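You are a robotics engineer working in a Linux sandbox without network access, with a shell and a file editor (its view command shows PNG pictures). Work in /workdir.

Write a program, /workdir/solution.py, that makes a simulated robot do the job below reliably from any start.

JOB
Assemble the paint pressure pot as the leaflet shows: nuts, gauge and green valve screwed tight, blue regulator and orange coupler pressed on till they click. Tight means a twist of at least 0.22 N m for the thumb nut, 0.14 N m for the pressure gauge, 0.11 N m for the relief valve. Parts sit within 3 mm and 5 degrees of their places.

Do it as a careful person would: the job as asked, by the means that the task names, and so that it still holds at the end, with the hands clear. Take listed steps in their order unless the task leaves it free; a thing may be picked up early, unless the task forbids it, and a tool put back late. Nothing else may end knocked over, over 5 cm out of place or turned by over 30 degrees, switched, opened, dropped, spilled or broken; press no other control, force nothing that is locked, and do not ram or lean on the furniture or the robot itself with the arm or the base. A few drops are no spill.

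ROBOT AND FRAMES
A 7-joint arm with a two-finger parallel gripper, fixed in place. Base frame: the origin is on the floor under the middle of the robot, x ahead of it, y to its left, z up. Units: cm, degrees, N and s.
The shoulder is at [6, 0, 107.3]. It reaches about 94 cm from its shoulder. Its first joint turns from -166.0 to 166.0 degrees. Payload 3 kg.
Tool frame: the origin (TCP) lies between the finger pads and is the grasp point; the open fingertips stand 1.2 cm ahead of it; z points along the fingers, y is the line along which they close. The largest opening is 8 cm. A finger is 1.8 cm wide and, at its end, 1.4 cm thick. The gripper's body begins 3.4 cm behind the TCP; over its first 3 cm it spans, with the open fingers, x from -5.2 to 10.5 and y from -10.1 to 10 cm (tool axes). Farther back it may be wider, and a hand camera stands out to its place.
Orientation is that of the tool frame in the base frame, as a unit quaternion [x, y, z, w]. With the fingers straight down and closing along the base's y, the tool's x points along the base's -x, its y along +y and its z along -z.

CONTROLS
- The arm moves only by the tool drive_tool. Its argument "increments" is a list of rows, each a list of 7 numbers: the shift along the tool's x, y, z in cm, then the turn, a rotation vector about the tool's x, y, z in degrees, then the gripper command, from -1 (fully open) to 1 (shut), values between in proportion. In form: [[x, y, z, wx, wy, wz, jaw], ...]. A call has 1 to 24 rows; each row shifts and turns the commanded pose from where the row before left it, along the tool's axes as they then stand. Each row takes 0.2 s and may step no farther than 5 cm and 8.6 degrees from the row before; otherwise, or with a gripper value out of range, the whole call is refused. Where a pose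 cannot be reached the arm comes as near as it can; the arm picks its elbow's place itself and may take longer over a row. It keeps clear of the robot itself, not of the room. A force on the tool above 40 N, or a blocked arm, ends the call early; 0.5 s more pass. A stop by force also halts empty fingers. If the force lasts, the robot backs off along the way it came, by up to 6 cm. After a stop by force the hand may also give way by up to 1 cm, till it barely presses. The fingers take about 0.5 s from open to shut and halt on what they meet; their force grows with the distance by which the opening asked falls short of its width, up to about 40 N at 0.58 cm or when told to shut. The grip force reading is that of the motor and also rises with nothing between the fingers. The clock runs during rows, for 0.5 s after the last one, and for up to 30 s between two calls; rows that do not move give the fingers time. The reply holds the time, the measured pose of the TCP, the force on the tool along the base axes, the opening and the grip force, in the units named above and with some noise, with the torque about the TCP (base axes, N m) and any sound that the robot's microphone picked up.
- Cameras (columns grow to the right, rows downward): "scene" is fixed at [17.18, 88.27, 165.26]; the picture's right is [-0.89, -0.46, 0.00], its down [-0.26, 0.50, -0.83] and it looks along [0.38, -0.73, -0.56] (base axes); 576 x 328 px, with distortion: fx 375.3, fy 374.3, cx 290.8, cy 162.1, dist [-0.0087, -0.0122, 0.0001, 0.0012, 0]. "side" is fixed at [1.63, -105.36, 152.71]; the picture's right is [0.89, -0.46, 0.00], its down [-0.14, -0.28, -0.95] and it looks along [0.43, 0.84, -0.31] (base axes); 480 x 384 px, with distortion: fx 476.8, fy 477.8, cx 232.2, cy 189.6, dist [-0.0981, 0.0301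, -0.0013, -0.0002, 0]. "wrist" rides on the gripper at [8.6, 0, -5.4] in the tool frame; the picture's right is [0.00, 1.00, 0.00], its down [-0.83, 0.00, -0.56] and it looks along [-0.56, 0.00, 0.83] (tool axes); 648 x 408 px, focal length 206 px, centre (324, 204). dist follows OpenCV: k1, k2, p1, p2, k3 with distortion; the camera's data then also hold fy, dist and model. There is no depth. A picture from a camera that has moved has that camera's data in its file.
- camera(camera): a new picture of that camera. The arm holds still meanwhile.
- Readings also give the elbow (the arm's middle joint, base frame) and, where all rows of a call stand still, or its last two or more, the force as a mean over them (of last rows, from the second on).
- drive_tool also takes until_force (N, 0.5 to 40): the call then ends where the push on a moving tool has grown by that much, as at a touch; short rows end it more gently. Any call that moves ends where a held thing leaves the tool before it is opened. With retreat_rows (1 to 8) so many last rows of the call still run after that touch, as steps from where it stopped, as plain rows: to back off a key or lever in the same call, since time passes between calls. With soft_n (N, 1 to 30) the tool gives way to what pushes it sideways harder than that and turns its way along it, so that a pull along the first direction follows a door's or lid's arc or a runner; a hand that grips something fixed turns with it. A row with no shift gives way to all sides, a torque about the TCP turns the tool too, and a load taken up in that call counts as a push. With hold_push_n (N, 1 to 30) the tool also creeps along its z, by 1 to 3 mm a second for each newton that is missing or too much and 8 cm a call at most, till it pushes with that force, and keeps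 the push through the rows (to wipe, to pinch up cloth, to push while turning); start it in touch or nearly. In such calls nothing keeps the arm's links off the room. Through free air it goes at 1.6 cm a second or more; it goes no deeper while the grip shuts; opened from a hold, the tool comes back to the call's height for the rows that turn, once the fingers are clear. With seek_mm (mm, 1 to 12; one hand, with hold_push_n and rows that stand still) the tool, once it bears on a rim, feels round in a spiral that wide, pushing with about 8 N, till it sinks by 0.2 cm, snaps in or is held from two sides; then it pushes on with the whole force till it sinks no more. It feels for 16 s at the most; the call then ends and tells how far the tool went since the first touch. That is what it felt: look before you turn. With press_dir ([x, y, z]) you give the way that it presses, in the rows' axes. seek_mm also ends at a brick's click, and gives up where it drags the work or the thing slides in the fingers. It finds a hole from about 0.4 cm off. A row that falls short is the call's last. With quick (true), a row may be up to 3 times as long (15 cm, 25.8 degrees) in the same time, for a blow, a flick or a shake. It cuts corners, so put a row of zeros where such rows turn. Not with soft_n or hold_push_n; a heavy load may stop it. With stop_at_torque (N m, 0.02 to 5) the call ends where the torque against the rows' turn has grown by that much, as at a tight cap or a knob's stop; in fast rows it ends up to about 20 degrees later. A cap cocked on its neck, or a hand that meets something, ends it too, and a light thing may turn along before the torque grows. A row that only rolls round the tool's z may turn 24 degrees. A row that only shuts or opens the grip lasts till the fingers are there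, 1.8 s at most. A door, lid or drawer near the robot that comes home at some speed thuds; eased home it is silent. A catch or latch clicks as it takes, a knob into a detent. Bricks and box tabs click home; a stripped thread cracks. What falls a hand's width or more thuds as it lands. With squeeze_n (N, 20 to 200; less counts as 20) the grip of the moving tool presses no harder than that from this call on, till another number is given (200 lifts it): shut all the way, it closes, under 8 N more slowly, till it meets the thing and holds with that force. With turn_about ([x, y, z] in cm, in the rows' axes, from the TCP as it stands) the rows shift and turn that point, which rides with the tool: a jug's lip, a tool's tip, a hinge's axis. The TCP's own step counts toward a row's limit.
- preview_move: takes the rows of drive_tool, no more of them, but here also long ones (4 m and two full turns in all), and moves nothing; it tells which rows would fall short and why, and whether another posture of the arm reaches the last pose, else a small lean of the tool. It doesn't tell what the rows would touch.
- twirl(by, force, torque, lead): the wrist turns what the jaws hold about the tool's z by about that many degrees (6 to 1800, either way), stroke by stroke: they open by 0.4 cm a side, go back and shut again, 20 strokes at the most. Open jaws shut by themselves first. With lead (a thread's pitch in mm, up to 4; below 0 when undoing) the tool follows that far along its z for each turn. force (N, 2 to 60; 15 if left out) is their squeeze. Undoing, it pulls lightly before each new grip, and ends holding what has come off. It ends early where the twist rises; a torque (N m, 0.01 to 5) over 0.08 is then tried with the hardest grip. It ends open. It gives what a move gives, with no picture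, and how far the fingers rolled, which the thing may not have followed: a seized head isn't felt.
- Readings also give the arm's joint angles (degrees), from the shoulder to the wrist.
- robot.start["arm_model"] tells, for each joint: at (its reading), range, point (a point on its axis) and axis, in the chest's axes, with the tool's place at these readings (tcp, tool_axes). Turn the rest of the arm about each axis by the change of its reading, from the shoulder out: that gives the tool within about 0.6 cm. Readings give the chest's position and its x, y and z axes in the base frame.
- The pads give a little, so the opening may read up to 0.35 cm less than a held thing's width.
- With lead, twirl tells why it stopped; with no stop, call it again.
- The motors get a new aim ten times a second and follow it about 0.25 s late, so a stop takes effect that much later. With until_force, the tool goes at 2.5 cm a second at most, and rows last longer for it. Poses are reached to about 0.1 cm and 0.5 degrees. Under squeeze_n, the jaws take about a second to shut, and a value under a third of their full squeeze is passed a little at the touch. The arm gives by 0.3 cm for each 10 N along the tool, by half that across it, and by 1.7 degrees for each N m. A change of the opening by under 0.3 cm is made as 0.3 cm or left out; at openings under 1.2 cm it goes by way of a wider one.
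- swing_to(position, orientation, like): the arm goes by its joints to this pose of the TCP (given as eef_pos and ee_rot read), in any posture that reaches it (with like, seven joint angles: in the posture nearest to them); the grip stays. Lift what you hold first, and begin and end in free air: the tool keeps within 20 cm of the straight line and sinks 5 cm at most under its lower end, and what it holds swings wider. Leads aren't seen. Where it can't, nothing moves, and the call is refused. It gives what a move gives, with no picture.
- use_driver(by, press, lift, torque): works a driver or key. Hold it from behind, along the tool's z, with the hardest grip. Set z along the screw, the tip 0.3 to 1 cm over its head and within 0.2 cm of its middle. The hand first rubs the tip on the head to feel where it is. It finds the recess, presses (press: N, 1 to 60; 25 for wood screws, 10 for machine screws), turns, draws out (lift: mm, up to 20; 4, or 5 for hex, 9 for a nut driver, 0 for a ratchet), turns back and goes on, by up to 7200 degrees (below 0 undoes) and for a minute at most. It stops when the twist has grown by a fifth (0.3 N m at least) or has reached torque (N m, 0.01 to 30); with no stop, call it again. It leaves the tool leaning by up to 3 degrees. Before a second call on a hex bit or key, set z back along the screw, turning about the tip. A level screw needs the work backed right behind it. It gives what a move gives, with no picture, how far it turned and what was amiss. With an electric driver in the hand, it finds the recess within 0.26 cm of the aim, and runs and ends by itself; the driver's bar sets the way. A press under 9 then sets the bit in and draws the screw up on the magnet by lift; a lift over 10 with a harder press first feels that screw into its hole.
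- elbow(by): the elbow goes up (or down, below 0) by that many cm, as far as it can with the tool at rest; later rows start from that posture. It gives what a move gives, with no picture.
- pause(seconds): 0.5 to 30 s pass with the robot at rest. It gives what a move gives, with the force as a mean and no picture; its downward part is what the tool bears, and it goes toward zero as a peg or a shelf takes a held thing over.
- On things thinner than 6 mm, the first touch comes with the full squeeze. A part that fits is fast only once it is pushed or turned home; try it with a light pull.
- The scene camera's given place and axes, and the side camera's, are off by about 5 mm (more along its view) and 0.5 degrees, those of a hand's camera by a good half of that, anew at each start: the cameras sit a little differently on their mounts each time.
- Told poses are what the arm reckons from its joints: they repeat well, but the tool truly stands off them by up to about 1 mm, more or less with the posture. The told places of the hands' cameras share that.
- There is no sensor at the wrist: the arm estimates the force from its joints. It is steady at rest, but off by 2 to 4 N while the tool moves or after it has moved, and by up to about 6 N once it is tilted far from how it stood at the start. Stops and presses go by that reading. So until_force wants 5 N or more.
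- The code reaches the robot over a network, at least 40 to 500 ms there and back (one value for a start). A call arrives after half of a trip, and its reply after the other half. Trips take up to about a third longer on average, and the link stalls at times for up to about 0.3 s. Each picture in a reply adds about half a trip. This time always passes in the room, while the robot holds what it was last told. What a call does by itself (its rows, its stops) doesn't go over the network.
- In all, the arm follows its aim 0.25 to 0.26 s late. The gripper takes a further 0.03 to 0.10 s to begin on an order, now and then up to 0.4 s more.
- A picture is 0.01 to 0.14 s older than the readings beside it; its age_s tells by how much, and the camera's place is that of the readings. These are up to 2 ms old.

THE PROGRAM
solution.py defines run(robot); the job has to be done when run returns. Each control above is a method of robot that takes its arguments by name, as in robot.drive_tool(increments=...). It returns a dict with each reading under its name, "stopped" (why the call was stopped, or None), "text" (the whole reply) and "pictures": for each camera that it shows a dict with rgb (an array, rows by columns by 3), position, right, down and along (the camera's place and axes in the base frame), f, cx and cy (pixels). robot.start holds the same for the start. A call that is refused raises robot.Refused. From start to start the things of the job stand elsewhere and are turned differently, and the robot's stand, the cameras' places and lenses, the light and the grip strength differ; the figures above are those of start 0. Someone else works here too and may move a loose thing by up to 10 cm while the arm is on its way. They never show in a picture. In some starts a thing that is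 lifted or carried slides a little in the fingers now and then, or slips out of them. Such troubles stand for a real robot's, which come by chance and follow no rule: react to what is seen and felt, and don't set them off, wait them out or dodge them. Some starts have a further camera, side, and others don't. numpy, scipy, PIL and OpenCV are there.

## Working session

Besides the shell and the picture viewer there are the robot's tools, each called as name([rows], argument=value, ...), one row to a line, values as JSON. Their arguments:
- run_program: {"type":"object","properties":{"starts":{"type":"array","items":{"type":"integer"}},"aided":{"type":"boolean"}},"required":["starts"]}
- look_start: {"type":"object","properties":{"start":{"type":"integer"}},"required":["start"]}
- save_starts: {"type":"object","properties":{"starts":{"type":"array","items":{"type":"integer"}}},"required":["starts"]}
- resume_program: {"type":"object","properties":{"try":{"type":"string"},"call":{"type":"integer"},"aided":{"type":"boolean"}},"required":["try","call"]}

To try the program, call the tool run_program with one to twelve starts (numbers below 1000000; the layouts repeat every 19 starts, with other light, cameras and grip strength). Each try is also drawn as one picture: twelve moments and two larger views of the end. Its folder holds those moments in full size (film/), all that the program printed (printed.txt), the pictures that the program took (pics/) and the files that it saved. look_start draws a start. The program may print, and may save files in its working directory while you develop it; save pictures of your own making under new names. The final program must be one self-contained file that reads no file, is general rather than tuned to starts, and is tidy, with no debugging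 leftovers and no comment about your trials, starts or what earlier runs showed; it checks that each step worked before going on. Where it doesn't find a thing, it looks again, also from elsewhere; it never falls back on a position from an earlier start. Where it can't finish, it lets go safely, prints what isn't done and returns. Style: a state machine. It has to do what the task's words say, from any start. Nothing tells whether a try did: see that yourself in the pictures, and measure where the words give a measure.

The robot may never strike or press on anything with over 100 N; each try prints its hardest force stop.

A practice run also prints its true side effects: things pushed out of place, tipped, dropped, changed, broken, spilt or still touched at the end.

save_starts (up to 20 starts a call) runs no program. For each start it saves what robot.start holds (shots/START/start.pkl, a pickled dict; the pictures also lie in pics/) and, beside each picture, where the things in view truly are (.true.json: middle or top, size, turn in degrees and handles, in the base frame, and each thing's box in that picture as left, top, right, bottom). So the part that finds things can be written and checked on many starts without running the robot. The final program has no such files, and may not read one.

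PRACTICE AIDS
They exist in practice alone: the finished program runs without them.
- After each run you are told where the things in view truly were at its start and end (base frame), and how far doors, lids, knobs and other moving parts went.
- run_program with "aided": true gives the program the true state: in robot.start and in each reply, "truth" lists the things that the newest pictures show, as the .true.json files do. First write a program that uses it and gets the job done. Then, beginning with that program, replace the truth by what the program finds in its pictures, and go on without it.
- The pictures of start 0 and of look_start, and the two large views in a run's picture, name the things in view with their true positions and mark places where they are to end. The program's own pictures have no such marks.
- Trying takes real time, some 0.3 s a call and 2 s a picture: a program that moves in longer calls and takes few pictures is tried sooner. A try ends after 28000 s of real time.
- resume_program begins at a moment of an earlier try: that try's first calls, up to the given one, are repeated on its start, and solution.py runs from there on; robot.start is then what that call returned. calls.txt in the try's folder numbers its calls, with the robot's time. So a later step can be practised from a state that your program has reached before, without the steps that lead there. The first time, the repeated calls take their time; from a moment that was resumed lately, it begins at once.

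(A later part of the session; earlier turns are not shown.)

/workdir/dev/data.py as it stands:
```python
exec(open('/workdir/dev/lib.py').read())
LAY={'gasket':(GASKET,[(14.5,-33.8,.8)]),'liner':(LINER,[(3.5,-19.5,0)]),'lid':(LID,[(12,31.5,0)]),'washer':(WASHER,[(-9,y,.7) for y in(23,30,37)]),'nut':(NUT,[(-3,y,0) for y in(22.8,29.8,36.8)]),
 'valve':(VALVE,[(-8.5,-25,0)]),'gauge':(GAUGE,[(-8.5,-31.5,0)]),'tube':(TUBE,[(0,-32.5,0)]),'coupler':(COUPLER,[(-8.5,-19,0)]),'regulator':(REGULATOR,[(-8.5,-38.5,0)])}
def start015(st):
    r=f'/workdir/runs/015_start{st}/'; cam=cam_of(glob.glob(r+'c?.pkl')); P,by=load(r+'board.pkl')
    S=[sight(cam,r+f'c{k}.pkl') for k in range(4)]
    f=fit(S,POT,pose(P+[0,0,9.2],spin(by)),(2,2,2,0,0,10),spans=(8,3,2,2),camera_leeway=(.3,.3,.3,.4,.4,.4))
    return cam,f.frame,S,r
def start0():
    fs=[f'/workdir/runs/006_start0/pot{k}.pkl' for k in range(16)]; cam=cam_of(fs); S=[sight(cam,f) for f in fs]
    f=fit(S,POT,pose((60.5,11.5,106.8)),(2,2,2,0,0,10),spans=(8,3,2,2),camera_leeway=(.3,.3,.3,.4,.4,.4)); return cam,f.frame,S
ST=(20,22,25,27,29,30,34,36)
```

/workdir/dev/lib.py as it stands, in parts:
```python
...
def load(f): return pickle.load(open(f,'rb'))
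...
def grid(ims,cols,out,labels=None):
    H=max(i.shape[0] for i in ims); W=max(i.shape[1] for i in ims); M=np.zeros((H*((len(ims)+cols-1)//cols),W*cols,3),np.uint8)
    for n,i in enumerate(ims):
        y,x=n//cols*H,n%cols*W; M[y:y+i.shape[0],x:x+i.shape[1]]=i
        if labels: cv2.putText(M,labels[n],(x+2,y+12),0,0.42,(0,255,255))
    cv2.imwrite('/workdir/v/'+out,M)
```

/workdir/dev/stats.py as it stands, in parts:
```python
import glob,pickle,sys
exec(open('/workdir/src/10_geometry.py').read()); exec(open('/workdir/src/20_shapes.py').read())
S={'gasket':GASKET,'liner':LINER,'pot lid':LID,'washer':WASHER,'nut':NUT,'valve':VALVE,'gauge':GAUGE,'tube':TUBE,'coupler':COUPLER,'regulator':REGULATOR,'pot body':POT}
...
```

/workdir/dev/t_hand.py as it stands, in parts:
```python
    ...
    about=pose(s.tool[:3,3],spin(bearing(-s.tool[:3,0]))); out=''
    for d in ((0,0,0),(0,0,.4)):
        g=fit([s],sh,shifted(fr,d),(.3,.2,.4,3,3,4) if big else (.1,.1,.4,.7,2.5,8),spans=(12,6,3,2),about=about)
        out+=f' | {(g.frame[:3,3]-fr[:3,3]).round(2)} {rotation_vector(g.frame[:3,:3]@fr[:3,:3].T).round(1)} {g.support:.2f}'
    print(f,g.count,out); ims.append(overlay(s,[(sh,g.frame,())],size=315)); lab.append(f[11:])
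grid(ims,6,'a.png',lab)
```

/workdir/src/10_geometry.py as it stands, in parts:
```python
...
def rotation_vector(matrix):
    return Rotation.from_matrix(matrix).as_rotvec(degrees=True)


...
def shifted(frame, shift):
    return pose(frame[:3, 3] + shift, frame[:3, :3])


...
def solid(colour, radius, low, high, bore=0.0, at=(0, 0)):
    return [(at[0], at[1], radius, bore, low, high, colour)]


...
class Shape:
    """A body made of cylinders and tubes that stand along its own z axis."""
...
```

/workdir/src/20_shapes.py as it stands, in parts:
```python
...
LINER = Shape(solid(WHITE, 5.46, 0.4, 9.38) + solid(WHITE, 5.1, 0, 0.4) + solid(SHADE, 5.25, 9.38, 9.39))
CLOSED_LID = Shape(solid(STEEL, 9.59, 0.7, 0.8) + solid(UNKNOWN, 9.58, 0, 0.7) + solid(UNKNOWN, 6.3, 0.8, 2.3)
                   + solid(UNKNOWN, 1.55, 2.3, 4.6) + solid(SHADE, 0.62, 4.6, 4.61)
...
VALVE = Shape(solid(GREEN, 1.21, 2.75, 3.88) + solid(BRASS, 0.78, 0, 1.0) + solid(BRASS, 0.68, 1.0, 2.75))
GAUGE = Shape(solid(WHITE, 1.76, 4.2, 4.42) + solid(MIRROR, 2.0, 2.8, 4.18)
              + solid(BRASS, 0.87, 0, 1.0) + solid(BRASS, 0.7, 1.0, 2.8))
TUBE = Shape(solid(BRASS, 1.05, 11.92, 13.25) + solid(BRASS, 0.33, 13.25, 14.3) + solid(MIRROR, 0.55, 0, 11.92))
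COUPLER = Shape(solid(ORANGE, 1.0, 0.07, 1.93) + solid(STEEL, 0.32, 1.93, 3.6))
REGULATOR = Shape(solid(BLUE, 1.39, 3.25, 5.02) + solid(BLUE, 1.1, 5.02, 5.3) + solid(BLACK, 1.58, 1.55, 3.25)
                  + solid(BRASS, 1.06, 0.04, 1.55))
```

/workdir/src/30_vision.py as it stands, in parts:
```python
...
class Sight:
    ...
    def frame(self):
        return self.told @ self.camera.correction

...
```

```bash
cd /workdir && python3 - <<'E'
s=open('src/20_shapes.py').read()
a=s.index('LINER = '); b=s.index('CLOSED_LID')
s=s[:a]+'''LINER = Shape(solid(WHITE, 5.46, 9.0, 9.38) + solid(SHADE, 5.25, 9.38, 9.39)
              + sum((solid(WHITE, 5.03 + 0.07 * k, 1.5 * k, 1.5 * (k + 1)) for k in range(6)), []))
'''+s[b:]
s=s.replace('solid(WHITE, 1.76, 4.2, 4.42) + solid(MIRROR, 2.0, 2.8, 4.18)','solid(WHITE, 1.76, 4.33, 4.42) + solid(MIRROR, 2.0, 2.92, 4.15)').replace('solid(BRASS, 0.7, 1.0, 2.8)','solid(BRASS, 0.7, 1.0, 2.92)')
s=s.replace('solid(BLUE, 1.39, 3.25, 5.02)','solid(BLUE, 1.39, 3.36, 5.02)').replace('solid(BLACK, 1.58, 1.55, 3.25)','solid(BLACK, 1.58, 1.55, 3.36)')
open('src/20_shapes.py','w').write(s)
s=open('dev/t_hand.py').read()
a=s.index('    for d in ((0,0,0)'); b=s.index('    print(f,g.count')
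s=s[:a]+'''    for d in ((0,0,0),(0.05,0,.45)):
        G=[fit([s],sh,shifted(fr,np.array(d)+(0,0,z)),(.3,.2,.3,3,3,4) if big else (.06,.06,.3,.7,1.5,8),spans=(10,5,3,2) if big else (5,3,2),about=about) for z in (0,-.3,-.6,.3)]
        g=max(G,key=lambda g:g.support)
        out+=f' | {(g.frame[:3,3]-fr[:3,3]).round(2)} {rotation_vector(g.frame[:3,:3]@fr[:3,:3].T).round(1)} {g.support:.2f}'
'''+s[b:]
open('dev/t_hand.py','w').write(s)
E
python3 dev/t_hand.py
```

```text
[ 60.548  11.418 106.743] [-0.082 -0.058 -0.056] [ 0.262 -0.081  0.203]
008_start0/g2 163  | [-0.01  0.04 -0.02] [ 1.1 -0.1  0. ] 0.88 | [-0.02  0.06  0.  ] [0.8 0.1 0.4] 0.81
008_start0/g4 163  | [-0.01  0.08  0.01] [ 1.4 -0.2  0.1] 0.77 | [-0.01  0.09  0.01] [ 1.3 -0.2  0.4] 0.84
008_start0/l2 236  | [-0.05  0.12  0.13] [ 1.1  0.  -0.3] 0.60 | [-0.05  0.12  0.1 ] [ 1.1  0.2 -0.4] 0.61
008_start0/l3 237  | [0.02 0.15 0.09] [0.8 0.2 0.4] 0.56 | [0.03 0.16 0.1 ] [0.9 0.2 0. ] 0.57
009_start0/d2 226  | [0.01 0.01 0.04] [ 0.1 -0.1 -0.4] 0.94 | [0.01 0.01 0.04] [ 0.1 -0.1 -0.4] 0.94
009_start0/d3 225  | [-0.01  0.07 -0.  ] [ 0.3 -0.2 -0.1] 0.83 | [-0.01  0.07 -0.  ] [ 0.3 -0.2 -0.1] 0.82
010_start0/w0b 51  | [ 0.02 -0.01 -0.05] [ 0.3 -1.2  1.8] 0.98 | [ 0.09 -0.01 -0.1 ] [ 0.2 -2.6  3.7] 0.98
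010_start0/w0c 51  | [0.03 0.05 0.04] [ 0.5 -0.6 -6.3] 0.96 | [0.07 0.05 0.01] [ 0.4 -0.3  4.9] 0.98
010_start0/w1c 50  | [-0.05 -0.03 -0.05] [-0.   0.1 -3.8] 1.00 | [-0.03 -0.05 -0.07] [-0.4  0.1  2.3] 0.98
011_start0/n0b 91  | [0.02 0.   0.  ] [0.  1.  0.3] 0.80 | [ 0.03  0.   -0.01] [0.  1.1 0. ] 0.79
011_start0/n0c 91  | [ 0.06  0.05 -0.06] [0.1 0.6 0.9] 0.84 | [ 0.06  0.05 -0.07] [0.1 0.7 0.9] 0.82
014_start0/valveb 92  | [ 0.04 -0.01 -0.01] [ 0.2 -0.4  3.2] 0.60 | [ 0.03 -0.01  0.05] [-0.7  0.1  0.3] 0.62
014_start0/gaugeb 93  | [-0.04  0.02  0.09] [0.6 0.3 0.3] 0.57 | [0.01 0.02 0.04] [0.8 0.3 0.3] 0.54
016_start0/tubec 41  | [0.11 0.13 0.07] [ 0.6 -0.3  3. ] 0.82 | [0.1  0.13 0.08] [ 0.5 -0.4  5.6] 0.83
016_start0/tubed 39  | [-0.34 -0.05  0.01] [-0.   1.3 -4.5] 0.82 | [-0.36 -0.04  0.02] [0.  1.7 4.9] 0.87
016_start0/couplerb 94  | [ 0.03 -0.01 -0.07] [ 0.1 -0.1  9.9] 0.60 | [ 0.07 -0.01 -0.09] [ 0.1 -0.4  3. ] 0.61
016_start0/regulatorb 140  | [-0.01  0.06 -0.05] [0.9 1.1 4.8] 0.71 | [ 0.02  0.06 -0.06] [0.9 1.  1.5] 0.74
```

View /workdir/v/a.png

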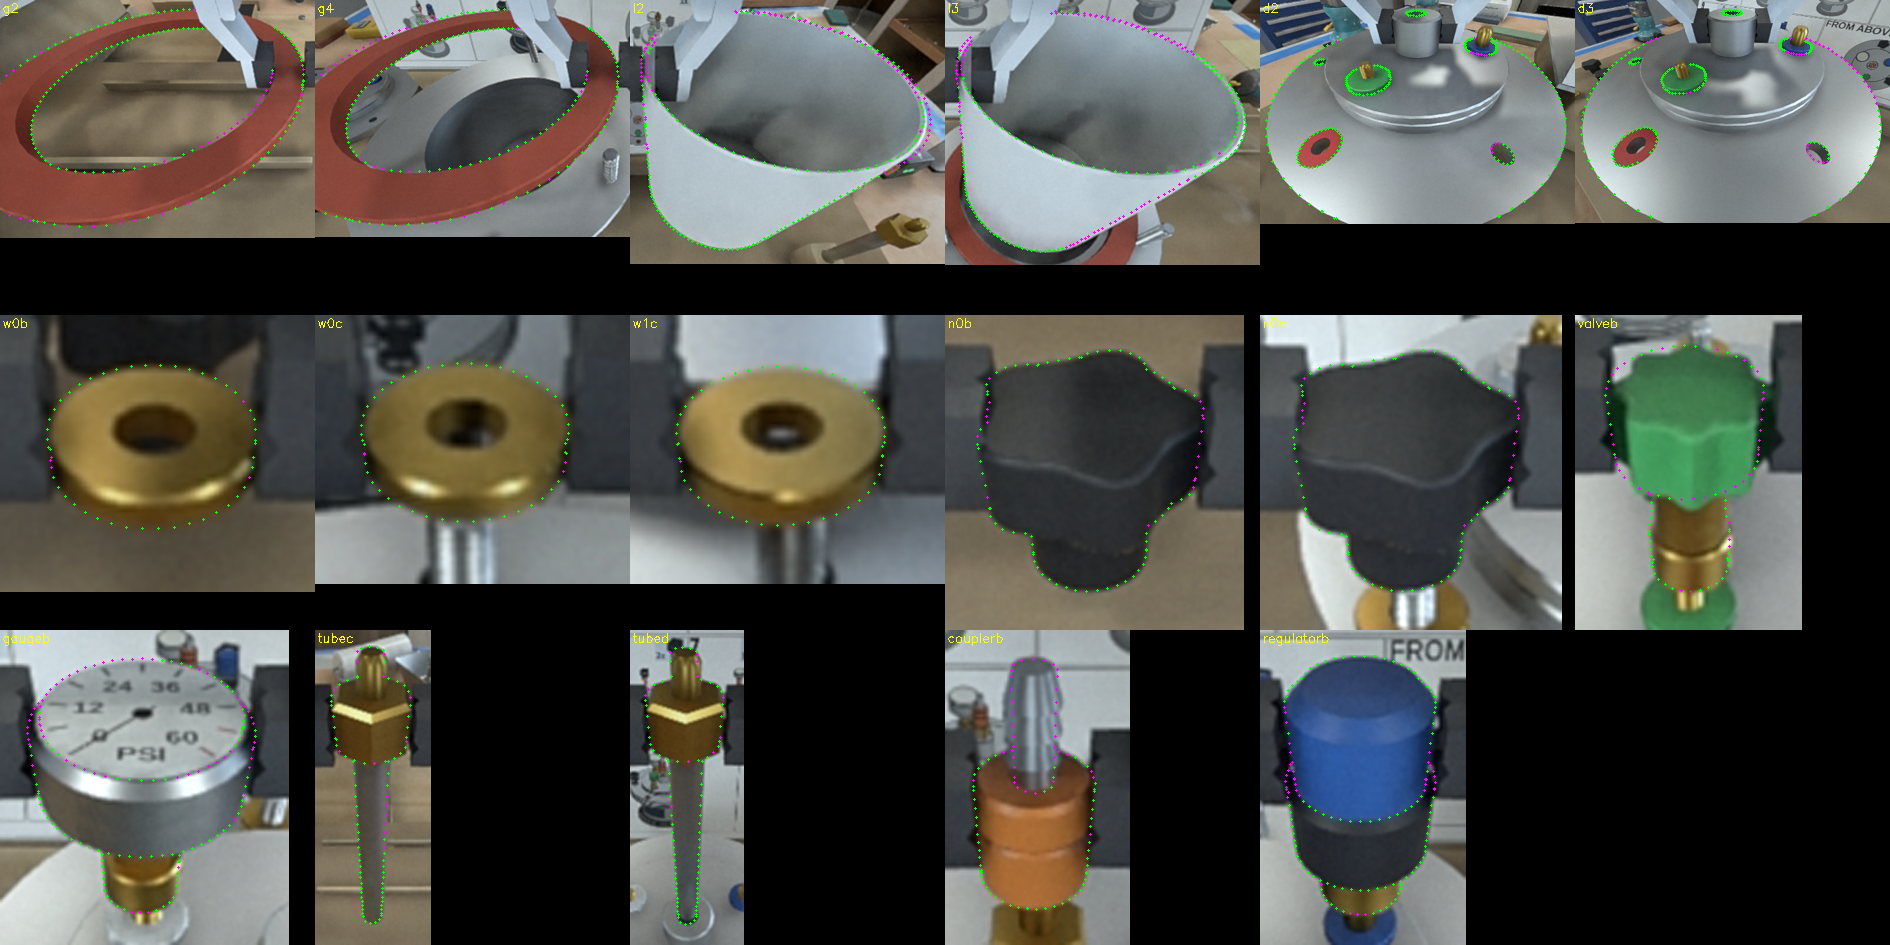

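```bash
cd /workdir && cut -c1-260 runs/014_start0/printed.txt | head -48; grep -n -i "heard\|snap" runs/016_start0/printed.txt | cut -c1-300; python3 - <<'E'
exec(open('/workdir/dev/data.py').read())
ims=[]
for f in ['runs/017_start38/3washer_look2.pkl','runs/017_start40/4washer_look2.pkl','runs/017_start42/0gasket_look2.pkl','runs/017_start42/11tube_look2.pkl']:
    if os.path.exists(f): ims.append(np.ascontiguousarray(cv2.resize(load(f)['pictures']['wrist']['rgb'][::-1,::-1,::-1],None,fx=1.4,fy=1.4)))
grid(ims,2,'a.png')
E
```

```text
grip 0 -> 3.11 19.5 [ 56.32  18.62 111.75] [-2.4  6.7  0.3] 248.4 
stroke 0 16
    [ 56.34  18.63 111.75] [-0.1  1.   1.7] [0.01, 0.14, 0.0] 3.11 19.3 249.8 stopped in row 3: the torque grew by the amount asked; the commanded pose is now the measured one ['stopped in row 3: the torque grew by the amount asked; the commanded pose is now t
   TRUE thumb nut [56.4, 18.4, 110.6] yaw -106.0 tilt 0 [109.2, 111.9]
   real 17 sim 249.8
grip 4.1000000000000005 -> 4.11 0.1 [ 56.34  18.63 111.75] [-0.1  0.7  1.7] 250.9 
   TRUE pressure pot body [60.4, 11.6, 103.6] yaw -90.0 tilt 0 [97.6, 109.6]
    [ 56.3   18.42 111.66] [0.6 0.9 0.3] [0.15, 0.2, 0.08] 4.62 0.0 271.6 None ['mean force: [0.63, 0.88, 0.42]', 'fingers rolled: 180.0', 'strokes: 3']
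   TRUE thumb nut [56.3, 18.7, 110.5] yaw 74.0 tilt 0 [109.1, 111.8]
grip 4 -> 4.11 0.0 [ 56.3   18.42 111.66] [0.8 0.9 0.4] 272.9 
move [ 56.46  18.4  111.69] err [ 0.   -0.06 -0.05] 0.26 F [ 0.4  1.4 -0.2] M [0.09, 0.16, 0.06] gap 4.11 0.1 t 274.0  [] 
grip 0 -> 3.03 19.0 [ 56.42  18.42 111.72] [-1.   2.7 -0.1] 275.7 
grip 4 -> 4.03 0.1 [ 56.47  18.34 111.72] [0.7 0.5 1. ] 277.5 
move [ 56.46  18.4  111.69] err [-0.05  0.07  0.02] 0.35 F [ 1.   0.4 -0.1] M [0.06, 0.32, -0.04] gap 4.03 0.1 t 279.0  [] 
grip 0 -> 3.15 18.1 [ 56.33  18.57 111.7 ] [-5.1  2.1  0.5] 280.4 
grip 4 -> 3.96 0.0 [ 56.32  18.58 111.7 ] [ 0.8  0.2 -0.1] 282.5 
move [ 56.46  18.4  111.69] err [ 0.09  0.01 -0.01] 0.18 F [-1.7  2.7 -0.2] M [0.08, 0.2, -0.05] gap 4.0 1.5 t 284.1  [] 
grip 0 -> 3.11 17.7 [ 56.32  18.58 111.67] [-6.5  5.7  0.1] 286.1 
grip 4 -> 4.0 0.0 [ 56.32  18.59 111.67] [ 0.8 -0.3 -0.1] 288.2 
move [ 56.46  18.4  111.69] err [ 0.18 -0.3   0.02] 0.45 F [-1.7  1.   2. ] M [0.07, 0.26, -0.13] gap 4.03 1.0 t 289.7  [] 
grip 0 -> 3.03 19.1 [ 56.49  18.29 111.68] [-5.2  4.5  0.3] 291.4 
grip 4 -> 4.03 0.1 [ 56.49  18.29 111.68] [ 1.3 -0.1  0. ] 293.2 
move [ 56.46  18.4  119.69] err [ 0.21 -0.17  0.09] 0.81 F [ 0.7  0.5 -0.6] M [0.04, 0.13, -0.05] gap 4.03 0.1 t 294.5  [] 
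   real 139 sim 294.5
move [ 62.5  11.5 123. ] err [ 0.06 -0.02 -0.1 ] 0.47 F [-0.1  0.9  0.5] M [0.02, 0.2, -0.05] gap 4.03 0.0 t 297.3  [] 
   TRUE pot lid [60.6, 11.8, 109.7] yaw -91.0 tilt 0 [107.4, 112.0]
move [ 52 -14 120] err [ 0.03 -0.04  0.11] 0.43 F [ 0.3  0.3 -1.1] M [0.3, 0.17, -0.09] gap 4.03 0.1 t 300.2  [] 
move [ 52.07 -13.58 105.48] err [ 0.03 -0.02  0.01] 0.54 F [ 1.3 -0.8  0.4] M [0.29, 0.32, -0.18] gap 4.03 0.1 t 301.9  [] 
fine [ 52.07 -13.58 101.48] 1 [0.07 0.   0.  ] [ 0.23  0.11 -0.23] [ 0.5 -0.7  0.6]
grip 0 -> 2.52 17.6 [ 52.14 -13.58 101.48] [ 0.4 -0.9  0.5] 306.8 
move [ 52.07 -13.58 123.48] err [-0.06 -0.04  0.01] 0.34 F [ 1.   1.6 -0.6] M [-0.05, 0.2, -0.09] gap 2.52 17.1 t 308.6  [] 
move [ 55.96  11.72 118.86] err [-0.09 -0.12 -0.05] 0.2 F [1.3 0.1 0. ] M [0.17, 0.27, 0.0] gap 2.52 16.8 t 311.5  [] 
fine [ 55.96  11.72 115.16] 2 [-0.04  0.05 -0.07] [-0.11 -0.11 -0.46] [ 0.9  0.  -0.8]
   TRUE relief valve [55.8, 11.8, 113.2] yaw -90.0 tilt 1 [111.2, 115.3]
move [ 55.96  11.72 113.86] err [0.03 0.01 0.78] 0.2 F [0.8 0.4 1.5] M [0.11, 0.26, 0.03] gap 2.52 17.7 t 318.5 stopped in row 5: the force on the tool changed by as much as was asked; the commanded pose now lies on the row's line, as far along as the tool got
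   TRUE relief valve [55.9, 11.7, 112.8] yaw -90.0 tilt 1 [110.7, 114.8]
    [ 56.1   11.91 114.18] [2.  1.1 1.4] [0.15, 0.15, -0.05] 2.52 18.0 324.8 stopped in row 4: it sank and bears again, or is held from two sides; the commanded pose is now the measured one ['mean force: [0.17, 1.84, 5.84]', 'the tool went since the first touc
   TRUE relief valve [56.0, 11.9, 112.3] yaw -88.0 tilt 0 [110.3, 114.3]
    [ 56.03  11.82 114.15] [-3.4 -1.6  1.5] [0.15, 0.14, -0.06] 2.52 17.7 326.5 None []
   TRUE relief valve [56.0, 12.0, 112.3] yaw -178.0 tilt 0 [110.3, 114.3]
grip 0 -> 2.37 19.1 [ 56.08  11.95 114.2 ] [-0.3  3.   0.3] 334.5 
stroke 0 286
    [ 56.05  12.   114.1 ] [-2.8  2.3  0.1] [0.3, 0.05, -0.06] 2.37 18.8 338.6 None []
   TRUE relief valve [56.1, 11.9, 112.2] yaw -109.0 tilt 0 [110.2, 114.2]
   real 265 sim 338.6
grip 0 -> 2.52 17.8 [ 56.15  11.97 114.12] [2.1 1.1 0.9] 346.8 
stroke 1 287
    [ 56.03  12.06 114.06] [-4.  -0.2  1.4] [0.13, 0.13, -0.02] 2.52 17.8 350.1 None []
49:    [ 60.57  11.4  115.09] [-4.2 -0.5 30.9] [-0.11, 0.22, 0.01] 1.92 39.8 164.6 None ['mean force: [-2.99, -0.01, 28.44]', 'heard: snap']
86:    [ 62.89   7.43 114.44] [-2.1  3.  28.1] [0.07, 0.4, 0.01] 3.03 40.1 204.8 None ['mean force: [-2.38, 2.67, 27.3]', 'heard: snap']
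```

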